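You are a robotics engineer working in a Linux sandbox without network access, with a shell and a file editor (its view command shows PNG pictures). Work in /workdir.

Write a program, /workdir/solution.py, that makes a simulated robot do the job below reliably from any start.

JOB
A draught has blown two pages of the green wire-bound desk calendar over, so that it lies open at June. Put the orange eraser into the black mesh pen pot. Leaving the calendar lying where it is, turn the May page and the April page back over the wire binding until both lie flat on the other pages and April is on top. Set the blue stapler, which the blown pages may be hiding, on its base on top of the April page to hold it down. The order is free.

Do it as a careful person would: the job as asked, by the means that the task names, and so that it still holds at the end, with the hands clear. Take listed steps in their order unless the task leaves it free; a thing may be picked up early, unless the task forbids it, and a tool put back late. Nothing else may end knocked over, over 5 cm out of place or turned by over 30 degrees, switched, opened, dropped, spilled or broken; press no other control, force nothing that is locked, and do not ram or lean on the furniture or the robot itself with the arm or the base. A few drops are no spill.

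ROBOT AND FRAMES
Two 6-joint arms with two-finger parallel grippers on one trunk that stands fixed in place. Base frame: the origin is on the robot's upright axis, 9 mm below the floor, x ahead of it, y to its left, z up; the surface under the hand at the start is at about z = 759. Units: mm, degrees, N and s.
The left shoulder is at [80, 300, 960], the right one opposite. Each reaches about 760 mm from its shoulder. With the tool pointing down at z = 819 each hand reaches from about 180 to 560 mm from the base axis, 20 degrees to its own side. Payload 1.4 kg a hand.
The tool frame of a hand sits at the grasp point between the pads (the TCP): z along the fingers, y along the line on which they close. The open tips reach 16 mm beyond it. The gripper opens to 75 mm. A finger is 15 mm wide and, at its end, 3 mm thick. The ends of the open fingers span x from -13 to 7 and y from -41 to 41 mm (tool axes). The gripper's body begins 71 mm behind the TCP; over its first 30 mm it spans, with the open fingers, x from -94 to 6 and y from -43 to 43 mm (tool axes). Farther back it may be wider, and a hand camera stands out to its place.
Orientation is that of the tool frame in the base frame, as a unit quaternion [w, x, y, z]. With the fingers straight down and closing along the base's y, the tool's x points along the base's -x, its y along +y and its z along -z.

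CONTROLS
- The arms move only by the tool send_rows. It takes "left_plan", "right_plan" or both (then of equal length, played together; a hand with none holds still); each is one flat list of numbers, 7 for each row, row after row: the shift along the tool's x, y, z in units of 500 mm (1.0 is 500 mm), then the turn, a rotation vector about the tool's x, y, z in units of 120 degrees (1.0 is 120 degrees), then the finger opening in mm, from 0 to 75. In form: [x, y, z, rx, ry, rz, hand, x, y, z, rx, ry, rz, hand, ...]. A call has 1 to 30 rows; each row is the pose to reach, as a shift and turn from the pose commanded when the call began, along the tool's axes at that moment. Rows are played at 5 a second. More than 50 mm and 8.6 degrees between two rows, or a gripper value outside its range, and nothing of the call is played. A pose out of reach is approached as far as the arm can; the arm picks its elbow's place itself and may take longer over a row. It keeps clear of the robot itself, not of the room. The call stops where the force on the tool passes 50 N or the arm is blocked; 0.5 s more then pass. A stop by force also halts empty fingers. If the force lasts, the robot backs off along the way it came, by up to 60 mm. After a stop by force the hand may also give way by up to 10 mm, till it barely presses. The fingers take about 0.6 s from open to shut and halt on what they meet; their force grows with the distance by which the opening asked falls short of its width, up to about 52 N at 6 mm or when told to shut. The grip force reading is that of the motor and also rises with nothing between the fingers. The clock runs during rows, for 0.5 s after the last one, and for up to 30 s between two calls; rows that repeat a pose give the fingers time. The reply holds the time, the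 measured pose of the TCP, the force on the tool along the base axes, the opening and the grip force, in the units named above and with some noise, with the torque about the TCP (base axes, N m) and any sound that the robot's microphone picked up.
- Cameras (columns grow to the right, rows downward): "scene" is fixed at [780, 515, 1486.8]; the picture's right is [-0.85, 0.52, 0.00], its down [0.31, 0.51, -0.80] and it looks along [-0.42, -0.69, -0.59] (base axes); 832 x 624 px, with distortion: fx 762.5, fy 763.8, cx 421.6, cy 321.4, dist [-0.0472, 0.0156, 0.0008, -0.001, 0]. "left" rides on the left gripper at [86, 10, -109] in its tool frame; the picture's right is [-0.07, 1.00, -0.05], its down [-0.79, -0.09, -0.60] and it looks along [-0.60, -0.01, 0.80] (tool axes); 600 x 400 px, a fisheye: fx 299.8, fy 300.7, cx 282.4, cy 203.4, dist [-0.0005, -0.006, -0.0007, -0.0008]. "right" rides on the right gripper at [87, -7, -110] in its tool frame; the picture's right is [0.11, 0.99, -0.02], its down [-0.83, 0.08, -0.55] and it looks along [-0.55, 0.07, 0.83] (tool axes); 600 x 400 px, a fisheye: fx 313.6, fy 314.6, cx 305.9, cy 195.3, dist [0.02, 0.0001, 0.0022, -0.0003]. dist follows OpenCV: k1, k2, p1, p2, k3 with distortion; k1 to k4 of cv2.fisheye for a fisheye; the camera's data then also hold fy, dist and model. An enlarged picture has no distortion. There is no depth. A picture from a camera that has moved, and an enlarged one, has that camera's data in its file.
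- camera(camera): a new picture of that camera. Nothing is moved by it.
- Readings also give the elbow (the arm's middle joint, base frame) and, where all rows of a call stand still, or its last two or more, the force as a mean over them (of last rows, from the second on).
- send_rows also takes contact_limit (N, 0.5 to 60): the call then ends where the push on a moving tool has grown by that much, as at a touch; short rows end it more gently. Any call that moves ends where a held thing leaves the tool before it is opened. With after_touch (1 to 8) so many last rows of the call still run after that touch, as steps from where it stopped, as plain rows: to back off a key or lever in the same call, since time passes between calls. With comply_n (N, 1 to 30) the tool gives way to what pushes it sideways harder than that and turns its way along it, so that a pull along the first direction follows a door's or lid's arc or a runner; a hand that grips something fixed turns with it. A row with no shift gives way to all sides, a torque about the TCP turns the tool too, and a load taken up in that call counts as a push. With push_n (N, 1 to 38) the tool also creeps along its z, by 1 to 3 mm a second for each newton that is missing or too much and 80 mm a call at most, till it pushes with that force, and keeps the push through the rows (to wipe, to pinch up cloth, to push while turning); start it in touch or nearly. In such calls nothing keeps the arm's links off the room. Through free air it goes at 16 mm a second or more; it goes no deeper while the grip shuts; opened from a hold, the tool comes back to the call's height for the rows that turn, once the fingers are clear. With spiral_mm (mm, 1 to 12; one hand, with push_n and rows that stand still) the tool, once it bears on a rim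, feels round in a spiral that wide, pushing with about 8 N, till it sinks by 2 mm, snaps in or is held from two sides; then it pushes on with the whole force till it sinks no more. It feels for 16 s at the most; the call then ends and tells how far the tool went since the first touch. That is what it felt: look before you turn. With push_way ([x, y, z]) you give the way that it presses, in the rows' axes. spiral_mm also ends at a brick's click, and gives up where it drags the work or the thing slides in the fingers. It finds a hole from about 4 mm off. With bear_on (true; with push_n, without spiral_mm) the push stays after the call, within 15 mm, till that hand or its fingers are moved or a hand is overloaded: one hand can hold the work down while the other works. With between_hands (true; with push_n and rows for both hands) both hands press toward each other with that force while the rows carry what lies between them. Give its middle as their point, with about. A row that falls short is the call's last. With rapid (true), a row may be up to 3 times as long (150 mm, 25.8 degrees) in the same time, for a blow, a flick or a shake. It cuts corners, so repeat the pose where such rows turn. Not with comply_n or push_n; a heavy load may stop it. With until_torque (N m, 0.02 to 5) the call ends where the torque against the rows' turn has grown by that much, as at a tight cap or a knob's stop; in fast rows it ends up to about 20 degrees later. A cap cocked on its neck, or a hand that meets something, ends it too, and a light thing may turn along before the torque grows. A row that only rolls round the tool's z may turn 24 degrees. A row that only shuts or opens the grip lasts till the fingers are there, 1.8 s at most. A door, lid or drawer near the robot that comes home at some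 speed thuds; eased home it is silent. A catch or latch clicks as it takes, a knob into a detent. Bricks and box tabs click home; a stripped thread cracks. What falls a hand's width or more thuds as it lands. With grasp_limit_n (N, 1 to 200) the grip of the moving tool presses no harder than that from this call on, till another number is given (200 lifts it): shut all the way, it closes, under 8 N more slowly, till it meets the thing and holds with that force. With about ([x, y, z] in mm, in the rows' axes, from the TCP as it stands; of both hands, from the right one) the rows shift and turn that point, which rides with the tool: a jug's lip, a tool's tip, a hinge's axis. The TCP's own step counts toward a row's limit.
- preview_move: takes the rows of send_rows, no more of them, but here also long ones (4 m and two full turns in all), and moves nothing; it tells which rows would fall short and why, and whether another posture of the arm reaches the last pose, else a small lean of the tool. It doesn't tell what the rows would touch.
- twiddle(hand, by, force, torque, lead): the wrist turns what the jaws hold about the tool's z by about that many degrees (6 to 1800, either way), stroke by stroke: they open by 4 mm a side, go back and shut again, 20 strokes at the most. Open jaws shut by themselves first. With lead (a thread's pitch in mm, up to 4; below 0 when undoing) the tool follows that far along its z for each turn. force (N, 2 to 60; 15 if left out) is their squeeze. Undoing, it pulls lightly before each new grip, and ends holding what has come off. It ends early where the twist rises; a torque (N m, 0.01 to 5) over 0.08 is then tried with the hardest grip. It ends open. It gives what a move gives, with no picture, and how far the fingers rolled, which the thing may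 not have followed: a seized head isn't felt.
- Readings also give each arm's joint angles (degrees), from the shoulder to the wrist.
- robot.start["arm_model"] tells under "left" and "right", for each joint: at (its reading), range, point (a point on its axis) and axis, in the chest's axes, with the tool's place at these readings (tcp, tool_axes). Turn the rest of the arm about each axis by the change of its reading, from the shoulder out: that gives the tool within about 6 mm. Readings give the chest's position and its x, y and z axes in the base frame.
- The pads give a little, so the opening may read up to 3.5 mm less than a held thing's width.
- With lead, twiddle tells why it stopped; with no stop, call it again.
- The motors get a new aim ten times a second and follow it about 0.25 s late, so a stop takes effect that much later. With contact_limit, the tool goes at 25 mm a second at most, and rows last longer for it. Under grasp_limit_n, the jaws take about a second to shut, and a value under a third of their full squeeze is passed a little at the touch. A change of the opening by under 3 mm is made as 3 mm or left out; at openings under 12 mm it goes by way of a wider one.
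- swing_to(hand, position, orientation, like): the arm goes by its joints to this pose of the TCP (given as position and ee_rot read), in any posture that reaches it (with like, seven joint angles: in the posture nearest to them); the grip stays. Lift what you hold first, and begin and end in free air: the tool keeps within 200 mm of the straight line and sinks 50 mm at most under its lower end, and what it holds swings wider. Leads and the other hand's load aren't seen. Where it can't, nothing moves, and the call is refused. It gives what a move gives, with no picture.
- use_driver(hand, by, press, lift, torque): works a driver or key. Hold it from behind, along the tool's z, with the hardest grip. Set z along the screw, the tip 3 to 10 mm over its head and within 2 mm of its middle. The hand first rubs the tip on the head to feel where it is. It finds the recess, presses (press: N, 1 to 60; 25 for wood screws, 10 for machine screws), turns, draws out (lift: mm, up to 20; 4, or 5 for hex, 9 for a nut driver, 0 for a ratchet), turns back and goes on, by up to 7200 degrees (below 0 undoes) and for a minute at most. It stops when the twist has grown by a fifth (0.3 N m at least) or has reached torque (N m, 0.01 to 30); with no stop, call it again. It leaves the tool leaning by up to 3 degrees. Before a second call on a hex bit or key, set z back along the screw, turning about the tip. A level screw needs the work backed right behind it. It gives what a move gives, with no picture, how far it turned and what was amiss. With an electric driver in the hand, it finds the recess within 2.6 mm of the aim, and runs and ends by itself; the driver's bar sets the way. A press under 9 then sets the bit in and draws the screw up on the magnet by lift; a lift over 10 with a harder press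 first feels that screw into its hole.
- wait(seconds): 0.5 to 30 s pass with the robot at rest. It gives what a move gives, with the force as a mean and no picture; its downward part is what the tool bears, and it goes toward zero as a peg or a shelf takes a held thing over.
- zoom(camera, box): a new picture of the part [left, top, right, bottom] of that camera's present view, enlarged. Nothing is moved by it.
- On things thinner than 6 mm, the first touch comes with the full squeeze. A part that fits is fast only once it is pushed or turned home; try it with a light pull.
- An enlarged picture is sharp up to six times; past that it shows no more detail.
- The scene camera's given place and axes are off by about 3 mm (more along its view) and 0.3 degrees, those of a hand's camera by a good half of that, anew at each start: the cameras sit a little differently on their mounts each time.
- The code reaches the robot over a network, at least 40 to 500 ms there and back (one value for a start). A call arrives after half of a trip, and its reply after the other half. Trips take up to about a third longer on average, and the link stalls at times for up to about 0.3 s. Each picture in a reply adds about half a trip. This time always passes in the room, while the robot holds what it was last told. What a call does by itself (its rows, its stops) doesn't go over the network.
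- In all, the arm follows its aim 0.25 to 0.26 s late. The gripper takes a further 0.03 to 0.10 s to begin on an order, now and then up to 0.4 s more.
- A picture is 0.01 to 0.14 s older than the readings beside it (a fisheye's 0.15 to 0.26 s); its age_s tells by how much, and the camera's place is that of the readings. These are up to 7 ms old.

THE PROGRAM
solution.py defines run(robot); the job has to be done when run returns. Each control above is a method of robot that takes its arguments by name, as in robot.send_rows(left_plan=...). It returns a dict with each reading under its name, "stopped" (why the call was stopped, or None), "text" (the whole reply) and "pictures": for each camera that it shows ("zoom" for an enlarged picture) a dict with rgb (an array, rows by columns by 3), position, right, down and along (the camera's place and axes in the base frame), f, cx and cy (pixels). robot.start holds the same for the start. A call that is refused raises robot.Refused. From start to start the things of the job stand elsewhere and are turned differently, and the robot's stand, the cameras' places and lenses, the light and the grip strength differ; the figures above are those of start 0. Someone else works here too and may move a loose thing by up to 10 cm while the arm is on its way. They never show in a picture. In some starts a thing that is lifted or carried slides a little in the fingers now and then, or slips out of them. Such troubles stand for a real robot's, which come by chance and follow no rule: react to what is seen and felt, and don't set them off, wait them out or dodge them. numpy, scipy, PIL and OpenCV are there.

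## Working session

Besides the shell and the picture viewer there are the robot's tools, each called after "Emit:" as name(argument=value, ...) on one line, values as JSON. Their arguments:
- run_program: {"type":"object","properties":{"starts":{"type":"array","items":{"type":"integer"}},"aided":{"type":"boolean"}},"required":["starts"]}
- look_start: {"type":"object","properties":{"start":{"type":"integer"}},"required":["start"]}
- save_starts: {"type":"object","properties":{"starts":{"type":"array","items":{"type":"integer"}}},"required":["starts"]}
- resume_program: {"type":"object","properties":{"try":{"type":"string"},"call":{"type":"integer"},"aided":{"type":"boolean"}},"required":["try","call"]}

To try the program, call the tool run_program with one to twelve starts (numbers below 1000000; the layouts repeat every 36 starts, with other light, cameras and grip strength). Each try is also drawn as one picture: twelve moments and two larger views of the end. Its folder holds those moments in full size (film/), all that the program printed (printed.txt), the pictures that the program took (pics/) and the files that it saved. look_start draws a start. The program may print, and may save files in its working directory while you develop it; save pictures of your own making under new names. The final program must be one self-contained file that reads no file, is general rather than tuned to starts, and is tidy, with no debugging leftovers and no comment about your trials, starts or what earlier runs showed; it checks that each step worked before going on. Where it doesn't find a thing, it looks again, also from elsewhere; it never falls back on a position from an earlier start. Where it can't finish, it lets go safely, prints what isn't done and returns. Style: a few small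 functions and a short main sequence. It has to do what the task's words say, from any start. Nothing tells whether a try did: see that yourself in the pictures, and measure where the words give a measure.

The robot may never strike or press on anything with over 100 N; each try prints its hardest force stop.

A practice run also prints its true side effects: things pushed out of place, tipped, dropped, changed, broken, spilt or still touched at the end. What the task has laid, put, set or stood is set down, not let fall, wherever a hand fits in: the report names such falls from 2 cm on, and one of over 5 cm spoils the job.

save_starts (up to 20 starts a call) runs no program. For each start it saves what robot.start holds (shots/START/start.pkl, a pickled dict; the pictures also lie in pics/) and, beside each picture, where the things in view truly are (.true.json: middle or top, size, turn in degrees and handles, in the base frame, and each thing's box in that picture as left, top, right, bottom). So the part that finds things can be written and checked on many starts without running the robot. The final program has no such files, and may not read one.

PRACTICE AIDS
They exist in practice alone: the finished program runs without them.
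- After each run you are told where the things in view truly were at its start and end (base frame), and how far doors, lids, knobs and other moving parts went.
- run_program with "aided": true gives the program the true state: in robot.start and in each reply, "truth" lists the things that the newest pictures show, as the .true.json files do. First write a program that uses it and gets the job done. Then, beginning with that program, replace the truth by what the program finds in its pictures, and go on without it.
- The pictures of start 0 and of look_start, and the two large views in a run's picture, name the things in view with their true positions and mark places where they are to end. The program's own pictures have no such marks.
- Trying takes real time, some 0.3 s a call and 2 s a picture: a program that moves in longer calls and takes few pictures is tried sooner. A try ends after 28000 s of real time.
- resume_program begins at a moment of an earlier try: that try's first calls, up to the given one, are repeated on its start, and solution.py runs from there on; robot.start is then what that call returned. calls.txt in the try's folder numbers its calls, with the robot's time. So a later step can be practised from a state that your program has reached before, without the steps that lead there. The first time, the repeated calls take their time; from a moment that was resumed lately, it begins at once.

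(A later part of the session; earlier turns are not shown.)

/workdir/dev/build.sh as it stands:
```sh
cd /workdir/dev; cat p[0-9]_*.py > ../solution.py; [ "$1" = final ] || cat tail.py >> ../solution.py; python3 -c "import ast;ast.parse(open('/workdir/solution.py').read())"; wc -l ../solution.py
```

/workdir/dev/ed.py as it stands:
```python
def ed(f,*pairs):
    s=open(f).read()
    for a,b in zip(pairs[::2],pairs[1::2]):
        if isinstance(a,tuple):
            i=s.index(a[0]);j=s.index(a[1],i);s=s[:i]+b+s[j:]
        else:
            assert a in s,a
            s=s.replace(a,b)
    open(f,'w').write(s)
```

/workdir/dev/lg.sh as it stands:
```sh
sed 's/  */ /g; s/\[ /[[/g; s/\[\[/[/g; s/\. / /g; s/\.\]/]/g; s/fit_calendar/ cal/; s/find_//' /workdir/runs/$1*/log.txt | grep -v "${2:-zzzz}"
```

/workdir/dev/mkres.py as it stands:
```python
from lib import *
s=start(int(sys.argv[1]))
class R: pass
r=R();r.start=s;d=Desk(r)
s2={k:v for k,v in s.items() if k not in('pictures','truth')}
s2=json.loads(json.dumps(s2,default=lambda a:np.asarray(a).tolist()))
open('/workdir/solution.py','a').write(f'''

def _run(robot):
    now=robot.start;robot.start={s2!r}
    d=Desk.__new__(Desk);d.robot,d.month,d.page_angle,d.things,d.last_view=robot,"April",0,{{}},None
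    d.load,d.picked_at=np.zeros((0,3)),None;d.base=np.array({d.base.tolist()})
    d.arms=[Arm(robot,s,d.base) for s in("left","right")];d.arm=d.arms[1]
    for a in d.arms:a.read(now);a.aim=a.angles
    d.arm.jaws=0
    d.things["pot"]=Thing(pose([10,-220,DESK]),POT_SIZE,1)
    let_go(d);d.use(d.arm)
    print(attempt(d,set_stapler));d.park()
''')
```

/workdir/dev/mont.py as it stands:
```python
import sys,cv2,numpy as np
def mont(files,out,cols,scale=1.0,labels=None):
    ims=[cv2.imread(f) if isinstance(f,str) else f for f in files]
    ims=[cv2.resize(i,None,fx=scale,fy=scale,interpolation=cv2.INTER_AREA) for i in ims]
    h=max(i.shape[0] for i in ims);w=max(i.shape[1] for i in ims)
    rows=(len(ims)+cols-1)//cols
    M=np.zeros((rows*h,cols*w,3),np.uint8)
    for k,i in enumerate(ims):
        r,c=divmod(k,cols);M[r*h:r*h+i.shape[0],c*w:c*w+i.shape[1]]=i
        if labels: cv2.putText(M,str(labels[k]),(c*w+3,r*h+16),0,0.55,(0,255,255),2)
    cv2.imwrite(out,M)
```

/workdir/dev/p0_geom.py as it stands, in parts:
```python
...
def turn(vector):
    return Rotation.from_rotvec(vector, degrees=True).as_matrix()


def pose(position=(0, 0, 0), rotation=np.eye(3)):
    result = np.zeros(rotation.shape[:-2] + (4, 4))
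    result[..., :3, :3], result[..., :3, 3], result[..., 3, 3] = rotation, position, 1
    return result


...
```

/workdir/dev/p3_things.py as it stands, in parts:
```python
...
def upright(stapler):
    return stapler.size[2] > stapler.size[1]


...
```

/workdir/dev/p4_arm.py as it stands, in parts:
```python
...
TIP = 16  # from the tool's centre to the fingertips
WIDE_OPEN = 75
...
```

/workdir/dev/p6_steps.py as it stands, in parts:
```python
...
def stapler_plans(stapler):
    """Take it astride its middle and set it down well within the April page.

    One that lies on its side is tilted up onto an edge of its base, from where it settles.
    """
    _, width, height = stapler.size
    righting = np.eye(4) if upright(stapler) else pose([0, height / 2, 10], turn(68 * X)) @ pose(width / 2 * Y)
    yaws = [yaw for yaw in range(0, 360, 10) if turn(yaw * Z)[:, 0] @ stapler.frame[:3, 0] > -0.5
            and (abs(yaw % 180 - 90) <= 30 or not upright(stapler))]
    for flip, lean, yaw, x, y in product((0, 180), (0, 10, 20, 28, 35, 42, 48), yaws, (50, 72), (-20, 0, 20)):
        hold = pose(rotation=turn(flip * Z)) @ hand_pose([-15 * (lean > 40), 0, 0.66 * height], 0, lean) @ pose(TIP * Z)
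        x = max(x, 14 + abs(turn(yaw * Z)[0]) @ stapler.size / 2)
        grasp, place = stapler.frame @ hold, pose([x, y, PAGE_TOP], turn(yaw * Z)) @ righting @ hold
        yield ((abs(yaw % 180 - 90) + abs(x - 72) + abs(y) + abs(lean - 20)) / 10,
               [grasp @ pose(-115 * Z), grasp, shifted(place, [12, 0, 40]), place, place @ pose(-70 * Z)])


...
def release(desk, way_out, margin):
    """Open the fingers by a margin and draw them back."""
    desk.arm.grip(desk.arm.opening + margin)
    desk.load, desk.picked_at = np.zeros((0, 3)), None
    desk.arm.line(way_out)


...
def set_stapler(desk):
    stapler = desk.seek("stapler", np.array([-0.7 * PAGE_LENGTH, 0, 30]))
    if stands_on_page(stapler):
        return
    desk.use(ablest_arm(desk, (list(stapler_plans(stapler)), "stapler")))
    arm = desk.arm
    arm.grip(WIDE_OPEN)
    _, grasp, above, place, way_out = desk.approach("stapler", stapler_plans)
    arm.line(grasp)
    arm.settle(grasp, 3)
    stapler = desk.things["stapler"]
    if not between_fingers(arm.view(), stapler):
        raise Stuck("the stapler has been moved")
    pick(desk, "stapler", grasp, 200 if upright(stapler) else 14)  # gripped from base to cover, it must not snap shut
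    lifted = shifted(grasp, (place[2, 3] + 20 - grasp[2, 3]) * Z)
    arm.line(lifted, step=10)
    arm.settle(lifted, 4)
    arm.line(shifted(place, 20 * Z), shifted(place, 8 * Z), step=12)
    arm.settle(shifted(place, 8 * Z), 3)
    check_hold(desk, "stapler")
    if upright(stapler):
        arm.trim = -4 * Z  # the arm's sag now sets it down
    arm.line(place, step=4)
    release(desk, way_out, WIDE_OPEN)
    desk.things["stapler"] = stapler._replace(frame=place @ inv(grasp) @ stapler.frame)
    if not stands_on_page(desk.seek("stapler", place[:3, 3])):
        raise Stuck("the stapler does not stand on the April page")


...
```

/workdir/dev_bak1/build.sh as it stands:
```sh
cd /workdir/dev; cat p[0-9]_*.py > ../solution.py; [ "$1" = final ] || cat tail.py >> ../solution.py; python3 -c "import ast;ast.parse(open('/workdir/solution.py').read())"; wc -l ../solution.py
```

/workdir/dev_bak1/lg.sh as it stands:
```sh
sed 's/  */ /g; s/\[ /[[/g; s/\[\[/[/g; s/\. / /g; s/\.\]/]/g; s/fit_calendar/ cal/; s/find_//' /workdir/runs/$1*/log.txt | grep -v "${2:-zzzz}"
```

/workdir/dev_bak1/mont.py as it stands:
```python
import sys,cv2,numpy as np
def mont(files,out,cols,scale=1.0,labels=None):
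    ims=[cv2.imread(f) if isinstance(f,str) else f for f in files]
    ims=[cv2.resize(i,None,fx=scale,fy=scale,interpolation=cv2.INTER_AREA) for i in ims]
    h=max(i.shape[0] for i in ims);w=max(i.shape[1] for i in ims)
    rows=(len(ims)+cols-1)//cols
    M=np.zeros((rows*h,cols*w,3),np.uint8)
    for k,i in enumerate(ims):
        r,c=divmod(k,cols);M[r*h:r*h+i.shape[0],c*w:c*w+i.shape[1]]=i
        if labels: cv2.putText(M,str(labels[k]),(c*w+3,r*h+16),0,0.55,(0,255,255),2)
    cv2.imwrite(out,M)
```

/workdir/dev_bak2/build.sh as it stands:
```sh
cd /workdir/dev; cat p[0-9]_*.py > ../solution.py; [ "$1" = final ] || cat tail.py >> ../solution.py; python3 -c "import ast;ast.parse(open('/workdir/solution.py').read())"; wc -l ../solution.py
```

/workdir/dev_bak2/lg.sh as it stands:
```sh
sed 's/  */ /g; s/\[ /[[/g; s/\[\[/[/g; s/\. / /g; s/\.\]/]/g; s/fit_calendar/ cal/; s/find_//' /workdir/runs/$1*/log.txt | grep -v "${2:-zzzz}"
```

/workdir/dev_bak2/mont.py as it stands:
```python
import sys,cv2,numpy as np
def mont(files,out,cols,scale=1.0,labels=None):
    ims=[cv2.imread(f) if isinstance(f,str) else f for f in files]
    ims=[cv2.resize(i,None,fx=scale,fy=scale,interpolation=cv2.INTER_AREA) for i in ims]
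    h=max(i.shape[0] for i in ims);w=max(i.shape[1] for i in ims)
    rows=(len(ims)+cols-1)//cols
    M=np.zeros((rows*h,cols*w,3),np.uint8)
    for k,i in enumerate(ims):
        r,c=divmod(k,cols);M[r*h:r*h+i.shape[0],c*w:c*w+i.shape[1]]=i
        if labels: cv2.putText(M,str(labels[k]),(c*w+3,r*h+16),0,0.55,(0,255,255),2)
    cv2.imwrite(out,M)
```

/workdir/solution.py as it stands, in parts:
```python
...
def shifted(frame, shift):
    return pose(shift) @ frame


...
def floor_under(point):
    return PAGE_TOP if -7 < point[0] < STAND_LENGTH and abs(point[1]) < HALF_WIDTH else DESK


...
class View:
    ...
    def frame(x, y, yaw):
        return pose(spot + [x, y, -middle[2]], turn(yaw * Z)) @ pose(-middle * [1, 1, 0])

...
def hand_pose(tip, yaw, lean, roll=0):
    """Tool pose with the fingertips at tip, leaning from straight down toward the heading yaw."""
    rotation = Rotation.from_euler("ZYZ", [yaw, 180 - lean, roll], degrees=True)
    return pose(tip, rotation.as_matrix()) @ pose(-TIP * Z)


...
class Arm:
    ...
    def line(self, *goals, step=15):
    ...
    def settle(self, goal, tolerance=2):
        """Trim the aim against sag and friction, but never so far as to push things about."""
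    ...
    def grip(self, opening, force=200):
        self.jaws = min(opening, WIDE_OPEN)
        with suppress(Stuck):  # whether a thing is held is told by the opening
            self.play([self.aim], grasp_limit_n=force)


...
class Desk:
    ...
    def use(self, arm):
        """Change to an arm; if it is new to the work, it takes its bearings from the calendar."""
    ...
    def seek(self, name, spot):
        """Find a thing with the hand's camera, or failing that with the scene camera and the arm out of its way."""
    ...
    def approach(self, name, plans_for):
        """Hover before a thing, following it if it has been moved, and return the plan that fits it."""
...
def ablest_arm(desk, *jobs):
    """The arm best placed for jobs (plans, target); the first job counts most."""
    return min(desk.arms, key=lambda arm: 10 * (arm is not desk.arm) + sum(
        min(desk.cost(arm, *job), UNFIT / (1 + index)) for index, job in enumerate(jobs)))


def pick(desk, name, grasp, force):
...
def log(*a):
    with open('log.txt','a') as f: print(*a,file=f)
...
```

Emit:
resume_program(try="022_start241", call=89)

```text
start 241: the program ran to its end; ended at 249 s after 64 calls; force stops 0; side effects: none; picture: runs/029_start241/film.png
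truly, at the start (base frame, mm): eraser middle [501.0, -54.0, 763.0], turned 3.0 degrees; pen pot middle [469.0, -206.0, 799.0], turned -87.0 degrees; april page middle [385.0, 10.0, 782.0], turned to 155.3 degrees (shut 0.0, open 335.0); may page middle [385.0, 10.0, 782.0], turned to 155.2 degrees (shut 0.0, open 335.0); stapler middle [338.0, -1.0, 762.0], turned -75.0 degrees; desk calendar middle [530.0, 18.0, 752.0], turned 93.0 degrees; hole punch lever middle [580.0, -414.0, 801.0], turned to -0.0 degrees (shut 0.0, open 16.0); hole punch middle [586.0, -422.0, 765.0], turned -143.0 degrees; sparkling water bottle middle [666.0, -325.0, 854.0], turned 101.0 degrees; lid middle [666.0, -325.0, 957.0], turned 101.0 degrees; stapler arm middle [338.0, -3.0, 785.0], turned to -0.0 degrees (shut 0.0, open 9.0); june page middle [516.0, 17.0, 757.0], turned to 0.2 degrees (shut 0.0, open 335.0); july page middle [516.0, 17.0, 756.0], turned to 0.2 degrees (shut 0.0, open 335.0); august page middle [516.0, 17.0, 756.0], turned to 0.1 degrees (shut 0.0, open 335.0); september page middle [516.0, 17.0, 756.0], turned to 0.1 degrees (shut 0.0, open 335.0); october page middle [516.0, 17.0, 755.0], turned to 0.1 degrees (shut 0.0, open 335.0)
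truly, at the end (base frame, mm): eraser middle [477.0, -201.0, 758.0], turned -159.0 degrees; pen pot middle [474.0, -201.0, 799.0], turned -89.0 degrees; april page middle [519.0, 14.0, 757.0], turned to 0.1 degrees (shut 0.0, open 335.0); may page middle [519.0, 14.0, 757.0], turned to 0.1 degrees (shut 0.0, open 335.0); stapler middle [548.0, 23.0, 774.0], turned 135.0 degrees; desk calendar middle [532.0, 15.0, 752.0], turned 94.0 degrees; june page middle [519.0, 14.0, 756.0], turned to 0.1 degrees (shut 0.0, open 335.0); july page middle [519.0, 14.0, 756.0], turned to 0.1 degrees (shut 0.0, open 335.0); august page middle [518.0, 14.0, 756.0], turned to 0.1 degrees (shut 0.0, open 335.0); september page middle [518.0, 14.0, 755.0], turned to 0.0 degrees (shut 0.0, open 335.0); october page middle [518.0, 14.0, 755.0], turned to 0.0 degrees (shut 0.0, open 335.0); november page middle [518.0, 14.0, 755.0], turned to 0.0 degrees (shut 0.0, open 335.0); december page middle [518.0, 14.0, 754.0], turned to -0.0 degrees (shut 0.0, open 335.0); stapler arm middle [563.0, 41.0, 773.0], turned to -0.0 degrees (shut 0.0, open 9.0); january page middle [518.0, 14.0, 749.0], turned to 360.0 degrees (shut 0.0, open 335.0); february page middle [518.0, 14.0, 749.0], turned to 360.0 degrees (shut 0.0, open 335.0)
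truly, parts that move: april page turns from 0 (shut) to 335 (open) degrees: 155.3 at the start, 0.1 to 155.3 on the way, 0.1 at the end; may page turns from 0 (shut) to 335 (open) degrees: 155.2 at the start, 0.1 to 155.2 on the way, 0.1 at the end; hole punch lever turns from 0 (shut) to 16 (open) degrees: -0 at the start, -0 to -0 on the way, -0 at the end; stapler arm turns from 0 (shut) to 9 (open) degrees: -0 at the start, -0 to 0.3 on the way, -0 at the end; june page turns from 0 (shut) to 335 (open) degrees: 0.2 at the start, 0.1 to 0.2 on the way, 0.1 at the end; july page turns from 0 (shut) to 335 (open) degrees: 0.2 at the start, 0.1 to 0.2 on the way, 0.1 at the end; august page turns from 0 (shut) to 335 (open) degrees: 0.1 at the start, 0.1 to 0.1 on the way, 0.1 at the end; september page turns from 0 (shut) to 335 (open) degrees: 0.1 at the start, 0 to 0.1 on the way, 0 at the end
```

```bash
cd /workdir/dev && sh lg.sh 029_start241 "calendar\|let_go" | sed -n '16,70p' | cut -c1-260; cat > zm.py <<'E'
import glob,sys,cv2,numpy as np
from mont import *
f=sorted(glob.glob(f'/workdir/runs/{sys.argv[1]}*/pics/*zoom*.png'))[:int(sys.argv[2])]
mont([cv2.resize((255*(cv2.imread(x)/255.)**0.55).astype('uint8'),(400,366),interpolation=cv2.INTER_AREA) for x in f],'m1.png',4,1,[x.split('/')[-1][:3] for x in f])
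E
python3 zm.py 029 8
```

```text
grip (0, 14) -> 52.8 at [-50 20 3] yaw83 lean28
grip (0, 14) -> 52.8 at [-50 20 3] yaw83 lean28
settle [-52 19 52] yaw83 lean28 err [-0.2 -0.7 -3.5] trim [5.5 5.4 11.5] q[39 42 83 41 70 -45]
settle [103 13 49] yaw-30 lean71 err [-0.2 -0.5 -2.7] trim [7.9 6.3 16.1] q[27 53 106 -43 85 76]
 > 31 right hand out of reach, approached as far as the arm can: row 1 (row 1: the arm can't take that pose from this posture; short by 0.0 mm and 3.0 degrees)
grip (127.8,) -> 74.9 at [103 12 40] yaw-33 lean67
allows NO [35 -27 182] yaw30 lean25
view #64 right [25 -12 180] yaw14 lean27 q[36 45 51 64 100 16]
cpu 9 calls 64
```

View /workdir/dev/m1.png

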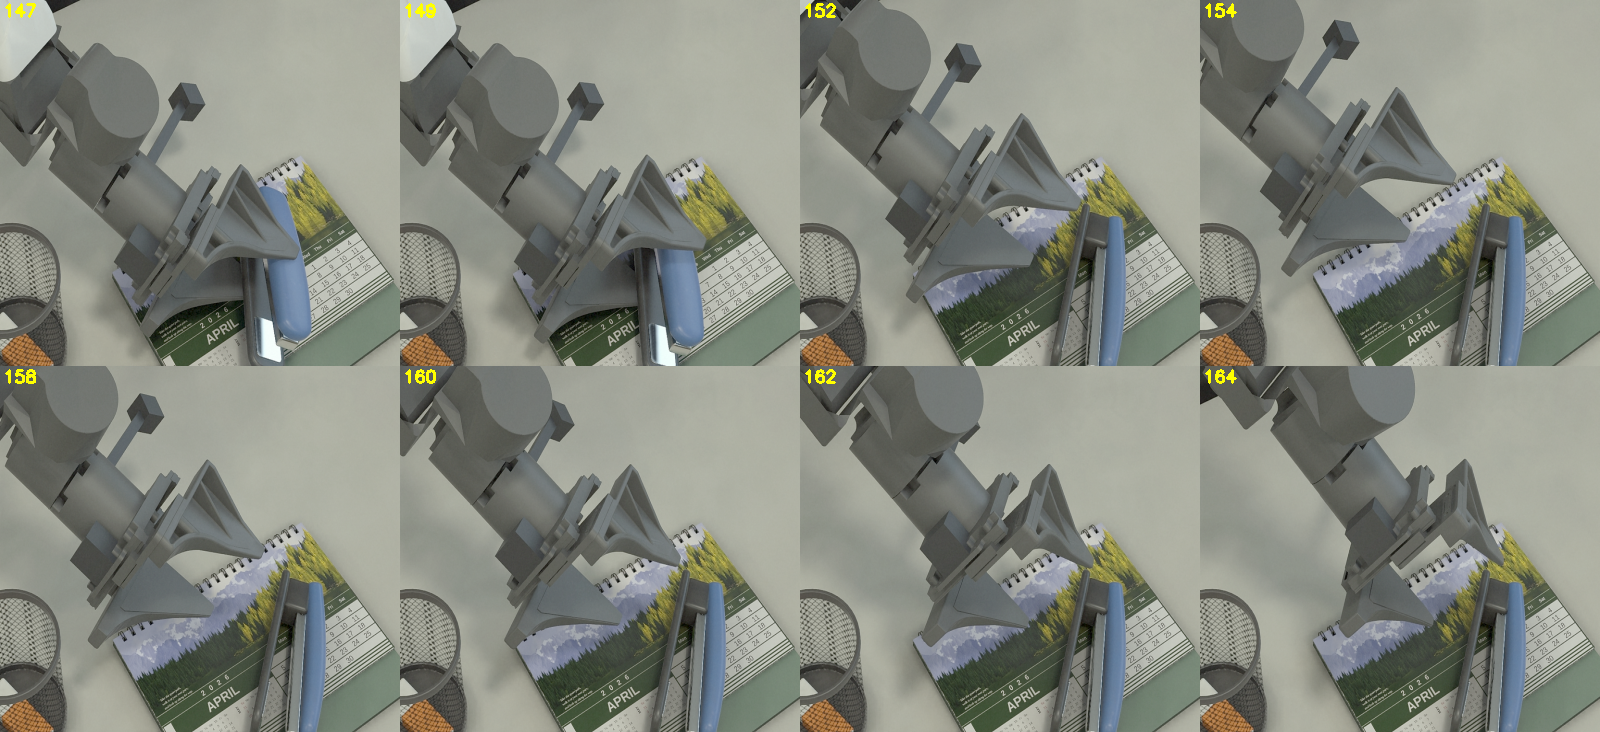

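```bash
cd /workdir/dev && python3 - <<'E'
from ed import ed
ed('p6_steps.py',
'''pose([0, height / 2, 10], turn(68 * X))''','''pose(height / 2 * Y, turn(68 * X))''',
'''0.66 * height]''','''0.38 * height + TIP]''',
'''release(desk, way_out, WIDE_OPEN)''','''release(desk, way_out, 40 if upright(stapler) else 10)''')
E
sh build.sh && python3 mkres.py 241
```

```text
1053 ../solution.py
```

Emit:
resume_program(try="022_start241", call=89)

```text
start 241: the program ran to its end; ended at 241 s after 38 calls; force stops 0; side effects: none; picture: runs/030_start241/film.png
truly, at the start (base frame, mm): eraser middle [501.0, -54.0, 763.0], turned 3.0 degrees; pen pot middle [469.0, -206.0, 799.0], turned -87.0 degrees; april page middle [385.0, 10.0, 782.0], turned to 155.3 degrees (shut 0.0, open 335.0); may page middle [385.0, 10.0, 782.0], turned to 155.2 degrees (shut 0.0, open 335.0); stapler middle [338.0, -1.0, 762.0], turned -75.0 degrees; desk calendar middle [530.0, 18.0, 752.0], turned 93.0 degrees; hole punch lever middle [580.0, -414.0, 801.0], turned to -0.0 degrees (shut 0.0, open 16.0); hole punch middle [586.0, -422.0, 765.0], turned -143.0 degrees; sparkling water bottle middle [666.0, -325.0, 854.0], turned 101.0 degrees; lid middle [666.0, -325.0, 957.0], turned 101.0 degrees; stapler arm middle [338.0, -3.0, 785.0], turned to -0.0 degrees (shut 0.0, open 9.0); june page middle [516.0, 17.0, 757.0], turned to 0.2 degrees (shut 0.0, open 335.0); july page middle [516.0, 17.0, 756.0], turned to 0.2 degrees (shut 0.0, open 335.0); august page middle [516.0, 17.0, 756.0], turned to 0.1 degrees (shut 0.0, open 335.0); september page middle [516.0, 17.0, 756.0], turned to 0.1 degrees (shut 0.0, open 335.0); october page middle [516.0, 17.0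, 755.0], turned to 0.1 degrees (shut 0.0, open 335.0)
truly, at the end (base frame, mm): eraser middle [477.0, -201.0, 758.0], turned -159.0 degrees; pen pot middle [474.0, -201.0, 799.0], turned -89.0 degrees; april page middle [517.0, 13.0, 757.0], turned to 0.2 degrees (shut 0.0, open 335.0); may page middle [517.0, 13.0, 757.0], turned to 0.1 degrees (shut 0.0, open 335.0); stapler middle [522.0, 19.0, 772.0], turned 133.0 degrees; desk calendar middle [531.0, 14.0, 752.0], turned 94.0 degrees; hole punch lever middle [580.0, -414.0, 801.0], turned to -0.0 degrees (shut 0.0, open 16.0); lid middle [666.0, -325.0, 957.0], turned 101.0 degrees; stapler arm middle [521.0, 20.0, 795.0], turned to -0.0 degrees (shut 0.0, open 9.0); hole punch middle [586.0, -422.0, 765.0], turned -143.0 degrees; sparkling water bottle middle [666.0, -325.0, 854.0], turned 101.0 degrees
truly, parts that move: april page turns from 0 (shut) to 335 (open) degrees: 155.3 at the start, 0.1 to 155.3 on the way, 0.2 at the end; may page turns from 0 (shut) to 335 (open) degrees: 155.2 at the start, 0.1 to 155.2 on the way, 0.1 at the end; hole punch lever turns from 0 (shut) to 16 (open) degrees: -0 at the start, -0 to -0 on the way, -0 at the end; stapler arm turns from 0 (shut) to 9 (open) degrees: -0 at the start, -0 to 0.3 on the way, -0 at the end; june page turns from 0 (shut) to 335 (open) degrees: 0.2 at the start, 0.1 to 0.2 on the way, 0.1 at the end; july page turns from 0 (shut) to 335 (open) degrees: 0.2 at the start, 0.1 to 0.2 on the way, 0.1 at the end; august page turns from 0 (shut) to 335 (open) degrees: 0.1 at the start, 0.1 to 0.1 on the way, 0.1 at the end; september page turns from 0 (shut) to 335 (open) degrees: 0.1 at the start, 0.1 to 0.1 on the way, 0.1 at the end
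None
```

```bash
cd /workdir/dev && sh lg.sh 030_start241 "calendar\|let_go" | sed -n '16,60p' | cut -c1-260
```

```text
grip (0, 14) -> 52.8 at [-53 15 7] yaw83 lean21
grip (0, 14) -> 52.8 at [-53 15 7] yaw83 lean21
settle [-53 14 44] yaw83 lean20 err [0.1 0.2 0.4] trim [4.5 5 15 ] q[41 49 69 54 77 -43]
settle [100 30 41] yaw-30 lean69 err [-0.5 -0 2.5] trim [4.5 5 15 ] q[27 56 98 -37 78 77]
grip (62.8,) -> 63.0 at [101 31 40] yaw-32 lean67
view #36 right [14 0 158] yaw15 lean29 q[39 44 57 59 101 19]
stapler hand [76 10 4] y-50 [143 36 53] 0.95
stands_on_page True
set_stapler ====== done
cpu 12 calls 38
```

```bash
cd /workdir/dev && cat > topple.py <<'E'

_tp=turn_pages
def turn_pages(desk):
    _tp(desk)
    rng=np.random.default_rng(int(desk.base[0,3]*1000)%9973)
    s=desk.seek("stapler",np.array([-100.,0,30]));arm=desk.arm;arm.grip(75)
    fwd=rng.random()<0.5;x=rng.choice([-45,25,45]) if fwd else rng.choice([-35,50,85])
    print('topple',fwd,x)
    def plans(s):
        for flip,lean,yaw in product((0,180),(0,10,20,28,35,42),range(-30,31,10)):
            f=s.frame@pose(rotation=turn(180*(s.frame[1,0]>0)*Z))
            hold=pose(rotation=turn(flip*Z))@hand_pose([0,0,37],0,lean)@pose(TIP*Z)
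            place=pose([x,0,floor_under([x,0])],turn((270+yaw)*Z))@pose(rotation=turn((-38 if fwd else 52)*X))@pose((-18 if fwd else 18)*Y)@hold
            g=f@hold
            yield abs(yaw)/10+abs(lean-20)/10,[g@pose(-115*Z),g,shifted(place,30*Z),place]
    desk.use(ablest_arm(desk,(list(plans(s)),'stapler')));arm=desk.arm;arm.grip(75)
    _,g,above,place=desk.approach('stapler',plans)
    arm.line(g);arm.settle(g,3);pick(desk,'stapler',g,200)
    arm.line(shifted(g,35*Z));arm.settle(shifted(g,35*Z),4);arm.line(above,shifted(place,4*Z))
    arm.grip(75);desk.load,desk.picked_at=np.zeros((0,3)),None
    with suppress(Stuck): arm.line(shifted(place@pose(-45*Z),[15*fwd,0,0]),shifted(place,80*Z))
    log('TOPPLED')
E
sh build.sh && cat topple.py >> ../solution.py
```

```text
1053 ../solution.py
```

Emit:
run_program(starts=[240,242,243,245,247,249])

```text
start 240: the program ran to its end; ended at 192 s after 131 calls; force stops 0; side effects: none; picture: runs/031_start240/film.png
truly, at the start (base frame, mm): eraser middle [465.0, -15.0, 769.0], turned -5.0 degrees; pen pot middle [413.0, -161.0, 805.0], turned -95.0 degrees; april page middle [363.0, 64.0, 795.0], turned to 148.3 degrees (shut 0.0, open 335.0); may page middle [363.0, 64.0, 795.0], turned to 148.2 degrees (shut 0.0, open 335.0); stapler middle [329.0, 73.0, 769.0], turned -93.0 degrees; desk calendar middle [503.0, 52.0, 758.0], turned 85.0 degrees; glue stick middle [467.0, 314.0, 802.0], turned 114.0 degrees; hole punch lever middle [559.0, -414.0, 810.0], turned to -0.0 degrees (shut 0.0, open 16.0); hole punch middle [568.0, -408.0, 772.0], turned -55.0 degrees; stapler arm middle [329.0, 72.0, 793.0], turned to -0.0 degrees (shut 0.0, open 9.0); june page middle [489.0, 53.0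, 763.0], turned to 0.2 degrees (shut 0.0, open 335.0); july page middle [489.0, 53.0, 762.0], turned to 0.2 degrees (shut 0.0, open 335.0); august page middle [489.0, 53.0, 762.0], turned to 0.1 degrees (shut 0.0, open 335.0); september page middle [489.0, 53.0, 762.0], turned to 0.1 degrees (shut 0.0, open 335.0); october page middle [489.0, 53.0, 761.0], turned to 0.1 degrees (shut 0.0, open 335.0); november page middle [489.0, 53.0, 761.0], turned to 0.0 degrees (shut 0.0, open 335.0)
truly, at the end (base frame, mm): eraser middle [416.0, -170.0, 764.0], turned -180.0 degrees; pen pot middle [416.0, -164.0, 805.0], turned -95.0 degrees; april page middle [492.0, 61.0, 763.0], turned to 0.2 degrees (shut 0.0, open 335.0); may page middle [492.0, 61.0, 763.0], turned to 0.1 degrees (shut 0.0, open 335.0); stapler middle [487.0, 52.0, 779.0], turned -97.0 degrees; desk calendar middle [506.0, 59.0, 758.0], turned 85.0 degrees; glue stick middle [467.0, 314.0, 802.0], turned 114.0 degrees; hole punch lever middle [559.0, -414.0, 810.0], turned to -0.0 degrees (shut 0.0, open 16.0); stapler arm middle [487.0, 51.0, 803.0], turned to -0.0 degrees (shut 0.0, open 9.0); pen middle [267.0, -591.0, 759.0], turned -15.0 degrees; june page middle [492.0, 61.0, 763.0], turned to 0.1 degrees (shut 0.0, open 335.0); july page middle [492.0, 61.0, 762.0], turned to 0.1 degrees (shut 0.0, open 335.0); august page middle [492.0, 61.0, 762.0], turned to 0.1 degrees (shut 0.0, open 335.0); september page middle [492.0, 61.0, 762.0], turned to 0.1 degrees (shut 0.0, open 335.0); november page middle [492.0, 61.0, 761.0], turned to 0.0 degrees (shut 0.0, open 335.0); hole punch middle [568.0, -408.0, 772.0], turned -55.0 degrees
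truly, parts that move: april page turns from 0 (shut) to 335 (open) degrees: 148.3 at the start, 0 to 149.1 on the way, 0.2 at the end; may page turns from 0 (shut) to 335 (open) degrees: 148.2 at the start, 0 to 149.1 on the way, 0.1 at the end; hole punch lever turns from 0 (shut) to 16 (open) degrees: -0 at the start, -0 to -0 on the way, -0 at the end; stapler arm turns from 0 (shut) to 9 (open) degrees: -0 at the start, -0 to -0 on the way, -0 at the end; june page turns from 0 (shut) to 335 (open) degrees: 0.2 at the start, 0 to 0.3 on the way, 0.1 at the end; july page turns from 0 (shut) to 335 (open) degrees: 0.2 at the start, 0 to 0.2 on the way, 0.1 at the end; august page turns from 0 (shut) to 335 (open) degrees: 0.1 at the start, 0 to 0.2 on the way, 0.1 at the end; september page turns from 0 (shut) to 335 (open) degrees: 0.1 at the start, 0 to 0.1 on the way, 0.1 at the end
topple True 25

start 242: the program ran to its end; ended at 280 s after 190 calls; force stops 0; side effects: none; picture: runs/031_start242/film.png
truly, at the start (base frame, mm): eraser middle [535.0, -160.0, 761.0], turned -6.0 degrees; pen pot middle [479.0, -306.0, 797.0], turned -96.0 degrees; april page middle [434.0, -80.0, 786.0], turned to 148.8 degrees (shut 0.0, open 335.0); may page middle [434.0, -80.0, 786.0], turned to 148.7 degrees (shut 0.0, open 335.0); stapler middle [392.0, -65.0, 761.0], turned -99.0 degrees; desk calendar middle [574.0, -94.0, 749.0], turned 84.0 degrees; stapler arm middle [392.0, -66.0, 786.0], turned to -0.0 degrees (shut 0.0, open 9.0); june page middle [561.0, -93.0, 754.0], turned to 0.2 degrees (shut 0.0, open 335.0); july page middle [561.0, -93.0, 754.0], turned to 0.2 degrees (shut 0.0, open 335.0); august page middle [561.0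, -93.0, 753.0], turned to 0.1 degrees (shut 0.0, open 335.0); september page middle [561.0, -93.0, 753.0], turned to 0.1 degrees (shut 0.0, open 335.0); october page middle [561.0, -93.0, 753.0], turned to 0.1 degrees (shut 0.0, open 335.0); november page middle [561.0, -93.0, 752.0], turned to 0.0 degrees (shut 0.0, open 335.0); december page middle [561.0, -93.0, 752.0], turned to -0.0 degrees (shut 0.0, open 335.0); hole punch lever middle [576.0, -524.0, 799.0], turned to -0.0 degrees (shut 0.0, open 16.0); january page middle [560.0, -93.0, 747.0], turned to 360.0 degrees (shut 0.0, open 335.0)
truly, at the end (base frame, mm): eraser middle [481.0, -314.0, 755.0], turned -10.0 degrees; pen pot middle [481.0, -312.0, 797.0], turned -98.0 degrees; april page middle [563.0, -88.0, 754.0], turned to 0.1 degrees (shut 0.0, open 335.0); may page middle [563.0, -88.0, 754.0], turned to 0.1 degrees (shut 0.0, open 335.0); stapler middle [561.0, -87.0, 770.0], turned -96.0 degrees; desk calendar middle [577.0, -89.0, 749.0], turned 84.0 degrees; stapler arm middle [562.0, -89.0, 796.0], turned to -0.0 degrees (shut 0.0, open 9.0); hole punch lever middle [576.0, -524.0, 799.0], turned to -0.0 degrees (shut 0.0, open 16.0); june page middle [563.0, -88.0, 754.0], turned to 0.1 degrees (shut 0.0, open 335.0); july page middle [563.0, -88.0, 753.0], turned to 0.1 degrees (shut 0.0, open 335.0); august page middle [563.0, -88.0, 753.0], turned to 0.1 degrees (shut 0.0, open 335.0); september page middle [563.0, -88.0, 753.0], turned to 0.0 degrees (shut 0.0, open 335.0); october page middle [563.0, -88.0, 752.0], turned to 0.0 degrees (shut 0.0, open 335.0); november page middle [563.0, -88.0, 752.0], turned to 0.0 degrees (shut 0.0, open 335.0); december page middle [563.0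, -88.0, 752.0], turned to -0.0 degrees (shut 0.0, open 335.0); january page middle [563.0, -88.0, 747.0], turned to 360.0 degrees (shut 0.0, open 335.0)
truly, parts that move: april page turns from 0 (shut) to 335 (open) degrees: 148.8 at the start, 0 to 149.3 on the way, 0.1 at the end; may page turns from 0 (shut) to 335 (open) degrees: 148.7 at the start, -0 to 149.3 on the way, 0.1 at the end; stapler arm turns from 0 (shut) to 9 (open) degrees: -0 at the start, -0 to -0 on the way, -0 at the end; june page turns from 0 (shut) to 335 (open) degrees: 0.2 at the start, -0 to 0.3 on the way, 0.1 at the end; july page turns from 0 (shut) to 335 (open) degrees: 0.2 at the start, -0 to 0.2 on the way, 0.1 at the end; august page turns from 0 (shut) to 335 (open) degrees: 0.1 at the start, 0 to 0.2 on the way, 0.1 at the end; september page turns from 0 (shut) to 335 (open) degrees: 0.1 at the start, 0 to 0.1 on the way, 0 at the end; october page turns from 0 (shut) to 335 (open) degrees: 0.1 at the start, 0 to 0.1 on the way, 0 at the end
stuck: the right arm stopped: stopped in row 5 (right hand): the held thing left the tool; the commanded pose is now the measured one
stuck: the right arm stopped: stopped in row 6 (right hand): the held thing left the tool; the commanded pose is now the measured one
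topple True -45

start 243: the program ran to its end; ended at 147 s after 95 calls; force stops 0; side effects: none; picture: runs/031_start243/film.png
truly, at the start (base frame, mm): eraser middle [466.0, -5.0, 766.0], turned 7.0 degrees; pen pot middle [445.0, -159.0, 802.0], turned -83.0 degrees; april page middle [352.0, 51.0, 796.0], turned to 144.9 degrees (shut 0.0, open 335.0); may page middle [352.0, 51.0, 796.0], turned to 144.8 degrees (shut 0.0, open 335.0); stapler middle [320.0, 46.0, 768.0], turned -74.0 degrees; desk calendar middle [490.0, 68.0, 755.0], turned 97.0 degrees; sparkling water bottle middle [539.0, 395.0, 857.0], turned 117.0 degrees; lid middle [539.0, 395.0, 961.0], turned 117.0 degrees; hole punch lever middle [639.0, -383.0, 805.0], turned to -0.0 degrees (shut 0.0, open 16.0); june page middle [476.0, 66.0, 760.0], turned to 0.2 degrees (shut 0.0, open 335.0); july page middle [476.0, 66.0, 760.0], turned to 0.2 degrees (shut 0.0, open 335.0); august page middle [476.0, 66.0, 759.0], turned to 0.1 degrees (shut 0.0, open 335.0); september page middle [476.0, 66.0, 759.0], turned to 0.1 degrees (shut 0.0, open 335.0); october page middle [476.0, 66.0, 759.0], turned to 0.1 degrees (shut 0.0, open 335.0); november page middle [476.0, 66.0, 758.0], turned to 0.0 degrees (shut 0.0, open 335.0); december page middle [476.0, 66.0, 758.0], turned to -0.0 degrees (shut 0.0, open 335.0)
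truly, at the end (base frame, mm): eraser middle [434.0, -177.0, 787.0], turned 95.0 degrees; pen pot middle [445.0, -158.0, 802.0], turned -83.0 degrees; april page middle [477.0, 71.0, 760.0], turned to 0.1 degrees (shut 0.0, open 335.0); may page middle [477.0, 71.0, 760.0], turned to 0.1 degrees (shut 0.0, open 335.0); stapler middle [501.0, 85.0, 777.0], turned -74.0 degrees; desk calendar middle [491.0, 72.0, 755.0], turned 97.0 degrees; lid middle [539.0, 395.0, 961.0], turned 117.0 degrees; sparkling water bottle middle [539.0, 395.0, 857.0], turned 117.0 degrees; stapler arm middle [502.0, 84.0, 803.0], turned to -0.0 degrees (shut 0.0, open 9.0); june page middle [477.0, 71.0, 760.0], turned to 0.1 degrees (shut 0.0, open 335.0); july page middle [477.0, 71.0, 759.0], turned to 0.0 degrees (shut 0.0, open 335.0); august page middle [477.0, 71.0, 759.0], turned to 0.0 degrees (shut 0.0, open 335.0); september page middle [477.0, 71.0, 759.0], turned to 0.0 degrees (shut 0.0, open 335.0); october page middle [477.0, 71.0, 759.0], turned to 0.0 degrees (shut 0.0, open 335.0); november page middle [477.0, 71.0, 758.0], turned to 0.0 degrees (shut 0.0, open 335.0); december page middle [477.0, 71.0, 758.0], turned to -0.0 degrees (shut 0.0, open 335.0)
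truly, parts that move: april page turns from 0 (shut) to 335 (open) degrees: 144.9 at the start, 0.1 to 145.4 on the way, 0.1 at the end; may page turns from 0 (shut) to 335 (open) degrees: 144.8 at the start, 0.1 to 145.4 on the way, 0.1 at the end; hole punch lever turns from 0 (shut) to 16 (open) degrees: -0 at the start, -0 to -0 on the way, -0 at the end; june page turns from 0 (shut) to 335 (open) degrees: 0.2 at the start, 0.1 to 0.3 on the way, 0.1 at the end; july page turns from 0 (shut) to 335 (open) degrees: 0.2 at the start, 0 to 0.2 on the way, 0 at the end; august page turns from 0 (shut) to 335 (open) degrees: 0.1 at the start, 0 to 0.2 on the way, 0 at the end; september page turns from 0 (shut) to 335 (open) degrees: 0.1 at the start, 0 to 0.1 on the way, 0 at the end; october page turns from 0 (shut) to 335 (open) degrees: 0.1 at the start, 0 to 0.1 on the way, 0 at the end
topple False 85

start 245: the program ran to its end; ended at 156 s after 96 calls; force stops 0; side effects: none; picture: runs/031_start245/film.png
truly, at the start (base frame, mm): eraser middle [592.0, -116.0, 772.0], turned -4.0 degrees; pen pot middle [541.0, -262.0, 804.0], turned -94.0 degrees; april page middle [491.0, -38.0, 800.0], turned to 146.4 degrees (shut 0.0, open 335.0); may page middle [491.0, -38.0, 800.0], turned to 146.3 degrees (shut 0.0, open 335.0); stapler middle [455.0, -43.0, 773.0], turned -82.0 degrees; desk calendar middle [630.0, -49.0, 761.0], turned 86.0 degrees; sparkling water bottle middle [635.0, -415.0, 863.0], turned -37.0 degrees; stapler arm middle [455.0, -45.0, 800.0], turned to -0.0 degrees (shut 0.0, open 9.0); lid middle [635.0, -415.0, 967.0], turned -37.0 degrees; hole punch lever middle [573.0, -524.0, 812.0], turned to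 -0.0 degrees (shut 0.0, open 16.0); sparkling water bottle middle [694.0, 198.0, 863.0], turned 32.0 degrees; hole punch middle [582.0, -527.0, 775.0], turned -110.0 degrees; lid middle [694.0, 198.0, 967.0], turned 32.0 degrees; june page middle [616.0, -48.0, 766.0], turned to 0.2 degrees (shut 0.0, open 335.0); july page middle [616.0, -48.0, 766.0], turned to 0.2 degrees (shut 0.0, open 335.0); august page middle [616.0, -48.0, 765.0], turned to 0.1 degrees (shut 0.0, open 335.0)
truly, at the end (base frame, mm): eraser middle [540.0, -258.0, 766.0], turned -19.0 degrees; pen pot middle [539.0, -262.0, 804.0], turned -94.0 degrees; april page middle [616.0, -48.0, 766.0], turned to 0.1 degrees (shut 0.0, open 335.0); may page middle [616.0, -48.0, 766.0], turned to 0.1 degrees (shut 0.0, open 335.0); stapler middle [644.0, -42.0, 782.0], turned -89.0 degrees; desk calendar middle [630.0, -49.0, 761.0], turned 86.0 degrees; lid middle [635.0, -415.0, 967.0], turned -37.0 degrees; sparkling water bottle middle [635.0, -415.0, 863.0], turned -37.0 degrees; lid middle [694.0, 198.0, 967.0], turned 32.0 degrees; hole punch lever middle [573.0, -524.0, 812.0], turned to -0.0 degrees (shut 0.0, open 16.0)
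truly, parts that move: april page turns from 0 (shut) to 335 (open) degrees: 146.4 at the start, 0.1 to 146.4 on the way, 0.1 at the end; may page turns from 0 (shut) to 335 (open) degrees: 146.3 at the start, 0.1 to 146.4 on the way, 0.1 at the end; stapler arm turns from 0 (shut) to 9 (open) degrees: -0 at the start, -0 to -0 on the way, -0 at the end; hole punch lever turns from 0 (shut) to 16 (open) degrees: -0 at the start, -0 to -0 on the way, -0 at the end; june page turns from 0 (shut) to 335 (open) degrees: 0.2 at the start, 0.1 to 0.3 on the way, 0.1 at the end; july page turns from 0 (shut) to 335 (open) degrees: 0.2 at the start, 0 to 0.2 on the way, 0 at the end; august page turns from 0 (shut) to 335 (open) degrees: 0.1 at the start, 0 to 0.2 on the way, 0 at the end; september page turns from 0 (shut) to 335 (open) degrees: 0.1 at the start, 0 to 0.1 on the way, 0 at the end
topple False 85

start 247: the program ran to its end; ended at 255 s after 128 calls; force stops 0; side effects: none; picture: runs/031_start247/film.png
truly, at the start (base frame, mm): eraser middle [492.0, -9.0, 767.0], turned 6.0 degrees; pen pot middle [467.0, -162.0, 803.0], turned -84.0 degrees; april page middle [378.0, 50.0, 794.0], turned to 146.6 degrees (shut 0.0, open 335.0); may page middle [378.0, 50.0, 795.0], turned to 146.5 degrees (shut 0.0, open 335.0); stapler middle [340.0, 36.0, 767.0], turned -95.0 degrees; desk calendar middle [517.0, 64.0, 756.0], turned 96.0 degrees; lid middle [622.0, 326.0, 905.0], turned -71.0 degrees; coffee jar middle [622.0, 326.0, 833.0], turned -71.0 degrees; hole punch lever middle [610.0, -368.0, 805.0], turned to -0.0 degrees (shut 0.0, open 16.0); hole punch middle [614.0, -359.0, 769.0], turned -27.0 degrees; stapler arm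 middle [340.0, 35.0, 791.0], turned to -0.0 degrees (shut 0.0, open 9.0); june page middle [504.0, 62.0, 760.0], turned to 0.2 degrees (shut 0.0, open 335.0); july page middle [504.0, 62.0, 760.0], turned to 0.2 degrees (shut 0.0, open 335.0); august page middle [504.0, 62.0, 760.0], turned to 0.1 degrees (shut 0.0, open 335.0); september page middle [504.0, 62.0, 759.0], turned to 0.1 degrees (shut 0.0, open 335.0); october page middle [504.0, 62.0, 759.0], turned to 0.1 degrees (shut 0.0, open 335.0)
truly, at the end (base frame, mm): eraser middle [475.0, -183.0, 789.0], turned 122.0 degrees; pen pot middle [466.0, -168.0, 804.0], turned -87.0 degrees; april page middle [504.0, 63.0, 761.0], turned to 0.2 degrees (shut 0.0, open 335.0); may page middle [504.0, 63.0, 760.0], turned to 0.1 degrees (shut 0.0, open 335.0); stapler middle [505.0, 59.0, 776.0], turned -106.0 degrees; desk calendar middle [518.0, 64.0, 755.0], turned 96.0 degrees; lid middle [622.0, 326.0, 905.0], turned -71.0 degrees; stapler arm middle [505.0, 58.0, 800.0], turned to -0.0 degrees (shut 0.0, open 9.0); coffee jar middle [622.0, 326.0, 833.0], turned -71.0 degrees; hole punch lever middle [610.0, -368.0, 805.0], turned to -0.0 degrees (shut 0.0, open 16.0); june page middle [504.0, 63.0, 760.0], turned to 0.1 degrees (shut 0.0, open 335.0); july page middle [504.0, 63.0, 760.0], turned to 0.1 degrees (shut 0.0, open 335.0); august page middle [504.0, 63.0, 760.0], turned to 0.1 degrees (shut 0.0, open 335.0); september page middle [504.0, 63.0, 759.0], turned to 0.1 degrees (shut 0.0, open 335.0); october page middle [504.0, 63.0, 759.0], turned to 0.0 degrees (shut 0.0, open 335.0); november page middle [504.0, 63.0, 759.0], turned to 0.0 degrees (shut 0.0, open 335.0)
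truly, parts that move: april page turns from 0 (shut) to 335 (open) degrees: 146.6 at the start, 0 to 146.7 on the way, 0.2 at the end; may page turns from 0 (shut) to 335 (open) degrees: 146.5 at the start, 0 to 146.7 on the way, 0.1 at the end; hole punch lever turns from 0 (shut) to 16 (open) degrees: -0 at the start, -0 to -0 on the way, -0 at the end; stapler arm turns from 0 (shut) to 9 (open) degrees: -0 at the start, -0 to -0 on the way, -0 at the end; june page turns from 0 (shut) to 335 (open) degrees: 0.2 at the start, -0 to 0.3 on the way, 0.1 at the end; july page turns from 0 (shut) to 335 (open) degrees: 0.2 at the start, -0 to 0.2 on the way, 0.1 at the end; august page turns from 0 (shut) to 335 (open) degrees: 0.1 at the start, -0 to 0.2 on the way, 0.1 at the end; september page turns from 0 (shut) to 335 (open) degrees: 0.1 at the start, 0 to 0.1 on the way, 0.1 at the end
topple True 45

start 249: the program ran to its end; ended at 217 s after 129 calls; force stops 0; side effects: none; picture: runs/031_start249/film.png
truly, at the start (base frame, mm): eraser middle [494.0, -53.0, 769.0], turned 2.0 degrees; pen pot middle [461.0, -204.0, 804.0], turned -88.0 degrees; april page middle [382.0, 13.0, 793.0], turned to 150.3 degrees (shut 0.0, open 335.0); may page middle [382.0, 13.0, 793.0], turned to 150.2 degrees (shut 0.0, open 335.0); stapler middle [348.0, 23.0, 768.0], turned -69.0 degrees; desk calendar middle [524.0, 19.0, 757.0], turned 92.0 degrees; hole punch lever middle [623.0, -436.0, 808.0], turned to -0.0 degrees (shut 0.0, open 16.0); stapler arm middle [349.0, 21.0, 791.0], turned to -0.0 degrees (shut 0.0, open 9.0); hole punch middle [630.0, -443.0, 771.0], turned -135.0 degrees; june page middle [510.0, 18.0, 762.0],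 turned to 0.2 degrees (shut 0.0, open 335.0); july page middle [510.0, 18.0, 762.0], turned to 0.2 degrees (shut 0.0, open 335.0); august page middle [510.0, 18.0, 762.0], turned to 0.1 degrees (shut 0.0, open 335.0); september page middle [510.0, 18.0, 761.0], turned to 0.1 degrees (shut 0.0, open 335.0); october page middle [510.0, 18.0, 761.0], turned to 0.1 degrees (shut 0.0, open 335.0); november page middle [510.0, 18.0, 760.0], turned to 0.0 degrees (shut 0.0, open 335.0); december page middle [510.0, 18.0, 760.0], turned to -0.0 degrees (shut 0.0, open 335.0)
truly, at the end (base frame, mm): eraser middle [466.0, -209.0, 763.0], turned -156.0 degrees; pen pot middle [465.0, -209.0, 804.0], turned -90.0 degrees; april page middle [511.0, 19.0, 762.0], turned to 0.1 degrees (shut 0.0, open 335.0); may page middle [511.0, 19.0, 762.0], turned to 0.1 degrees (shut 0.0, open 335.0); stapler middle [515.0, 18.0, 777.0], turned -89.0 degrees; desk calendar middle [525.0, 19.0, 757.0], turned 93.0 degrees; stapler arm middle [515.0, 17.0, 801.0], turned to -0.0 degrees (shut 0.0, open 9.0); hole punch lever middle [623.0, -436.0, 808.0], turned to -0.0 degrees (shut 0.0, open 16.0); june page middle [511.0, 19.0, 762.0], turned to 0.1 degrees (shut 0.0, open 335.0); july page middle [511.0, 19.0, 762.0], turned to 0.1 degrees (shut 0.0, open 335.0); august page middle [511.0, 19.0, 761.0], turned to 0.1 degrees (shut 0.0, open 335.0); september page middle [511.0, 19.0, 761.0], turned to 0.1 degrees (shut 0.0, open 335.0); october page middle [511.0, 19.0, 761.0], turned to 0.0 degrees (shut 0.0, open 335.0); november page middle [511.0, 19.0, 760.0], turned to 0.0 degrees (shut 0.0, open 335.0); december page middle [511.0, 19.0, 760.0], turned to -0.0 degrees (shut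 0.0, open 335.0); january page middle [511.0, 19.0, 755.0], turned to 360.0 degrees (shut 0.0, open 335.0)
truly, parts that move: april page turns from 0 (shut) to 335 (open) degrees: 150.3 at the start, 0 to 150.5 on the way, 0.1 at the end; may page turns from 0 (shut) to 335 (open) degrees: 150.2 at the start, 0 to 150.4 on the way, 0.1 at the end; hole punch lever turns from 0 (shut) to 16 (open) degrees: -0 at the start, -0 to -0 on the way, -0 at the end; stapler arm turns from 0 (shut) to 9 (open) degrees: -0 at the start, -0 to -0 on the way, -0 at the end; june page turns from 0 (shut) to 335 (open) degrees: 0.2 at the start, 0 to 0.3 on the way, 0.1 at the end; july page turns from 0 (shut) to 335 (open) degrees: 0.2 at the start, 0 to 0.2 on the way, 0.1 at the end; august page turns from 0 (shut) to 335 (open) degrees: 0.1 at the start, 0 to 0.2 on the way, 0.1 at the end; september page turns from 0 (shut) to 335 (open) degrees: 0.1 at the start, 0 to 0.1 on the way, 0.1 at the end
topple True 45
```

```bash
cd /workdir/dev && sh lg.sh 031_start242 "calendar\|let_go\|rank\|view\|pot " | sed -n '1,32p' | cut -c1-200; sed -i 's/(-38 if fwd else 52)/(-38 if fwd else 80)/; s/(-18 if fwd else 18)\*Y)@hold/(-18 if fwd else 18)*Y)@hold;place=shifted(place,(0 if fwd else 14)*Z)/; s/with suppress(Stuck): arm.line(shifted(place@pose(-45\*Z),\[15\*fwd,0,0\])/with suppress(Stuck): arm.line(*[shifted(place,[0,0,14]),shifted(place,[45,0,16])][:2*fwd],shifted(place@pose(-45*Z),[45*fwd,0,20*fwd])/; s/\[-45,25,45\]/[-40,-35,20]/' topple.py; sh build.sh && cat topple.py >> ../solution.py
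```

```text
raised_page_angle 148.25
eraser scene [53 -70 4] y1 [65 23 13] 0.89
eraser hand [51 -69 4] y-1 [65 23 13] 0.92
grip (56,) -> 56.0 at [18 -92 156] yaw29 lean15
eraser hand [48 -69 4] y0 [68 24 13] 0.93
settle [59 -69 9] yaw0 lean20 err [0.3 0.4 0.5] trim [-1.7 -1.6 -5.6] q[17 52 77 33 97 22]
grip (0, 25) -> 22.8 at [61 -68 4] yaw0 lean21
grip (0, 25) -> 22.8 at [61 -68 4] yaw0 lean21
 > 33 stopped in row 5 (right hand): the held thing left the tool; the commanded pose is now the measured one
!! STUCK in stow_eraser the right arm stopped: stopped in row 5 (right hand): the held thing left the tool; the commanded pose is now the measured one
raised_page_angle 148.25
eraser scene [40 -77 4] y1 [65 23 13] 0.90
eraser hand [39 -78 4] y1 [66 23 13] 0.93
grip (56,) -> 56.3 at [6 -99 154] yaw30 lean14
eraser hand [36 -78 4] y1 [68 24 13] 0.93
settle [47 -78 9] yaw1 lean20 err [1.3 -0.4 0.8] trim [-2 -3.6 -7.7] q[16 49 83 30 97 22]
grip (0, 25) -> 22.8 at [50 -79 4] yaw1 lean21
grip (0, 25) -> 22.8 at [50 -79 4] yaw1 lean21
 > 64 heard: thud
 > 64 stopped in row 6 (right hand): the held thing left the tool; the commanded pose is now the measured one
!! STUCK in stow_eraser the right arm stopped: stopped in row 6 (right hand): the held thing left the tool; the commanded pose is now the measured one
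grip (25.0,) -> 25.1 at [47 -78 10] yaw1 lean20
raised_page_angle 148.75
eraser scene [20 -146 -6] y7 [66 23 13] 0.93
eraser hand [18 -148 -6] y7 [66 23 13] 0.90
grip (56,) -> 56.0 at [-5 -157 144] yaw15 lean9
eraser hand [21 -148 -6] y8 [65 23 13] 0.95
settle [31 -147 -2] yaw38 lean0 err [0.8 1.2 0.8] trim [-2.1 -1.4 -5.3] q[10 61 62 58 90 -20]
grip (0, 25) -> 23.0 at [30 -146 -10] yaw38 lean0
grip (0, 25) -> 22.8 at [30 -147 -10] yaw38 lean0
settle [22 -228 136] yaw0 lean50 err [-0.6 0.4 0.6] trim [-0.3 -2 -3.2] q[0 6 130 -4 96 5]
pot_stands_at True
1053 ../solution.py
```

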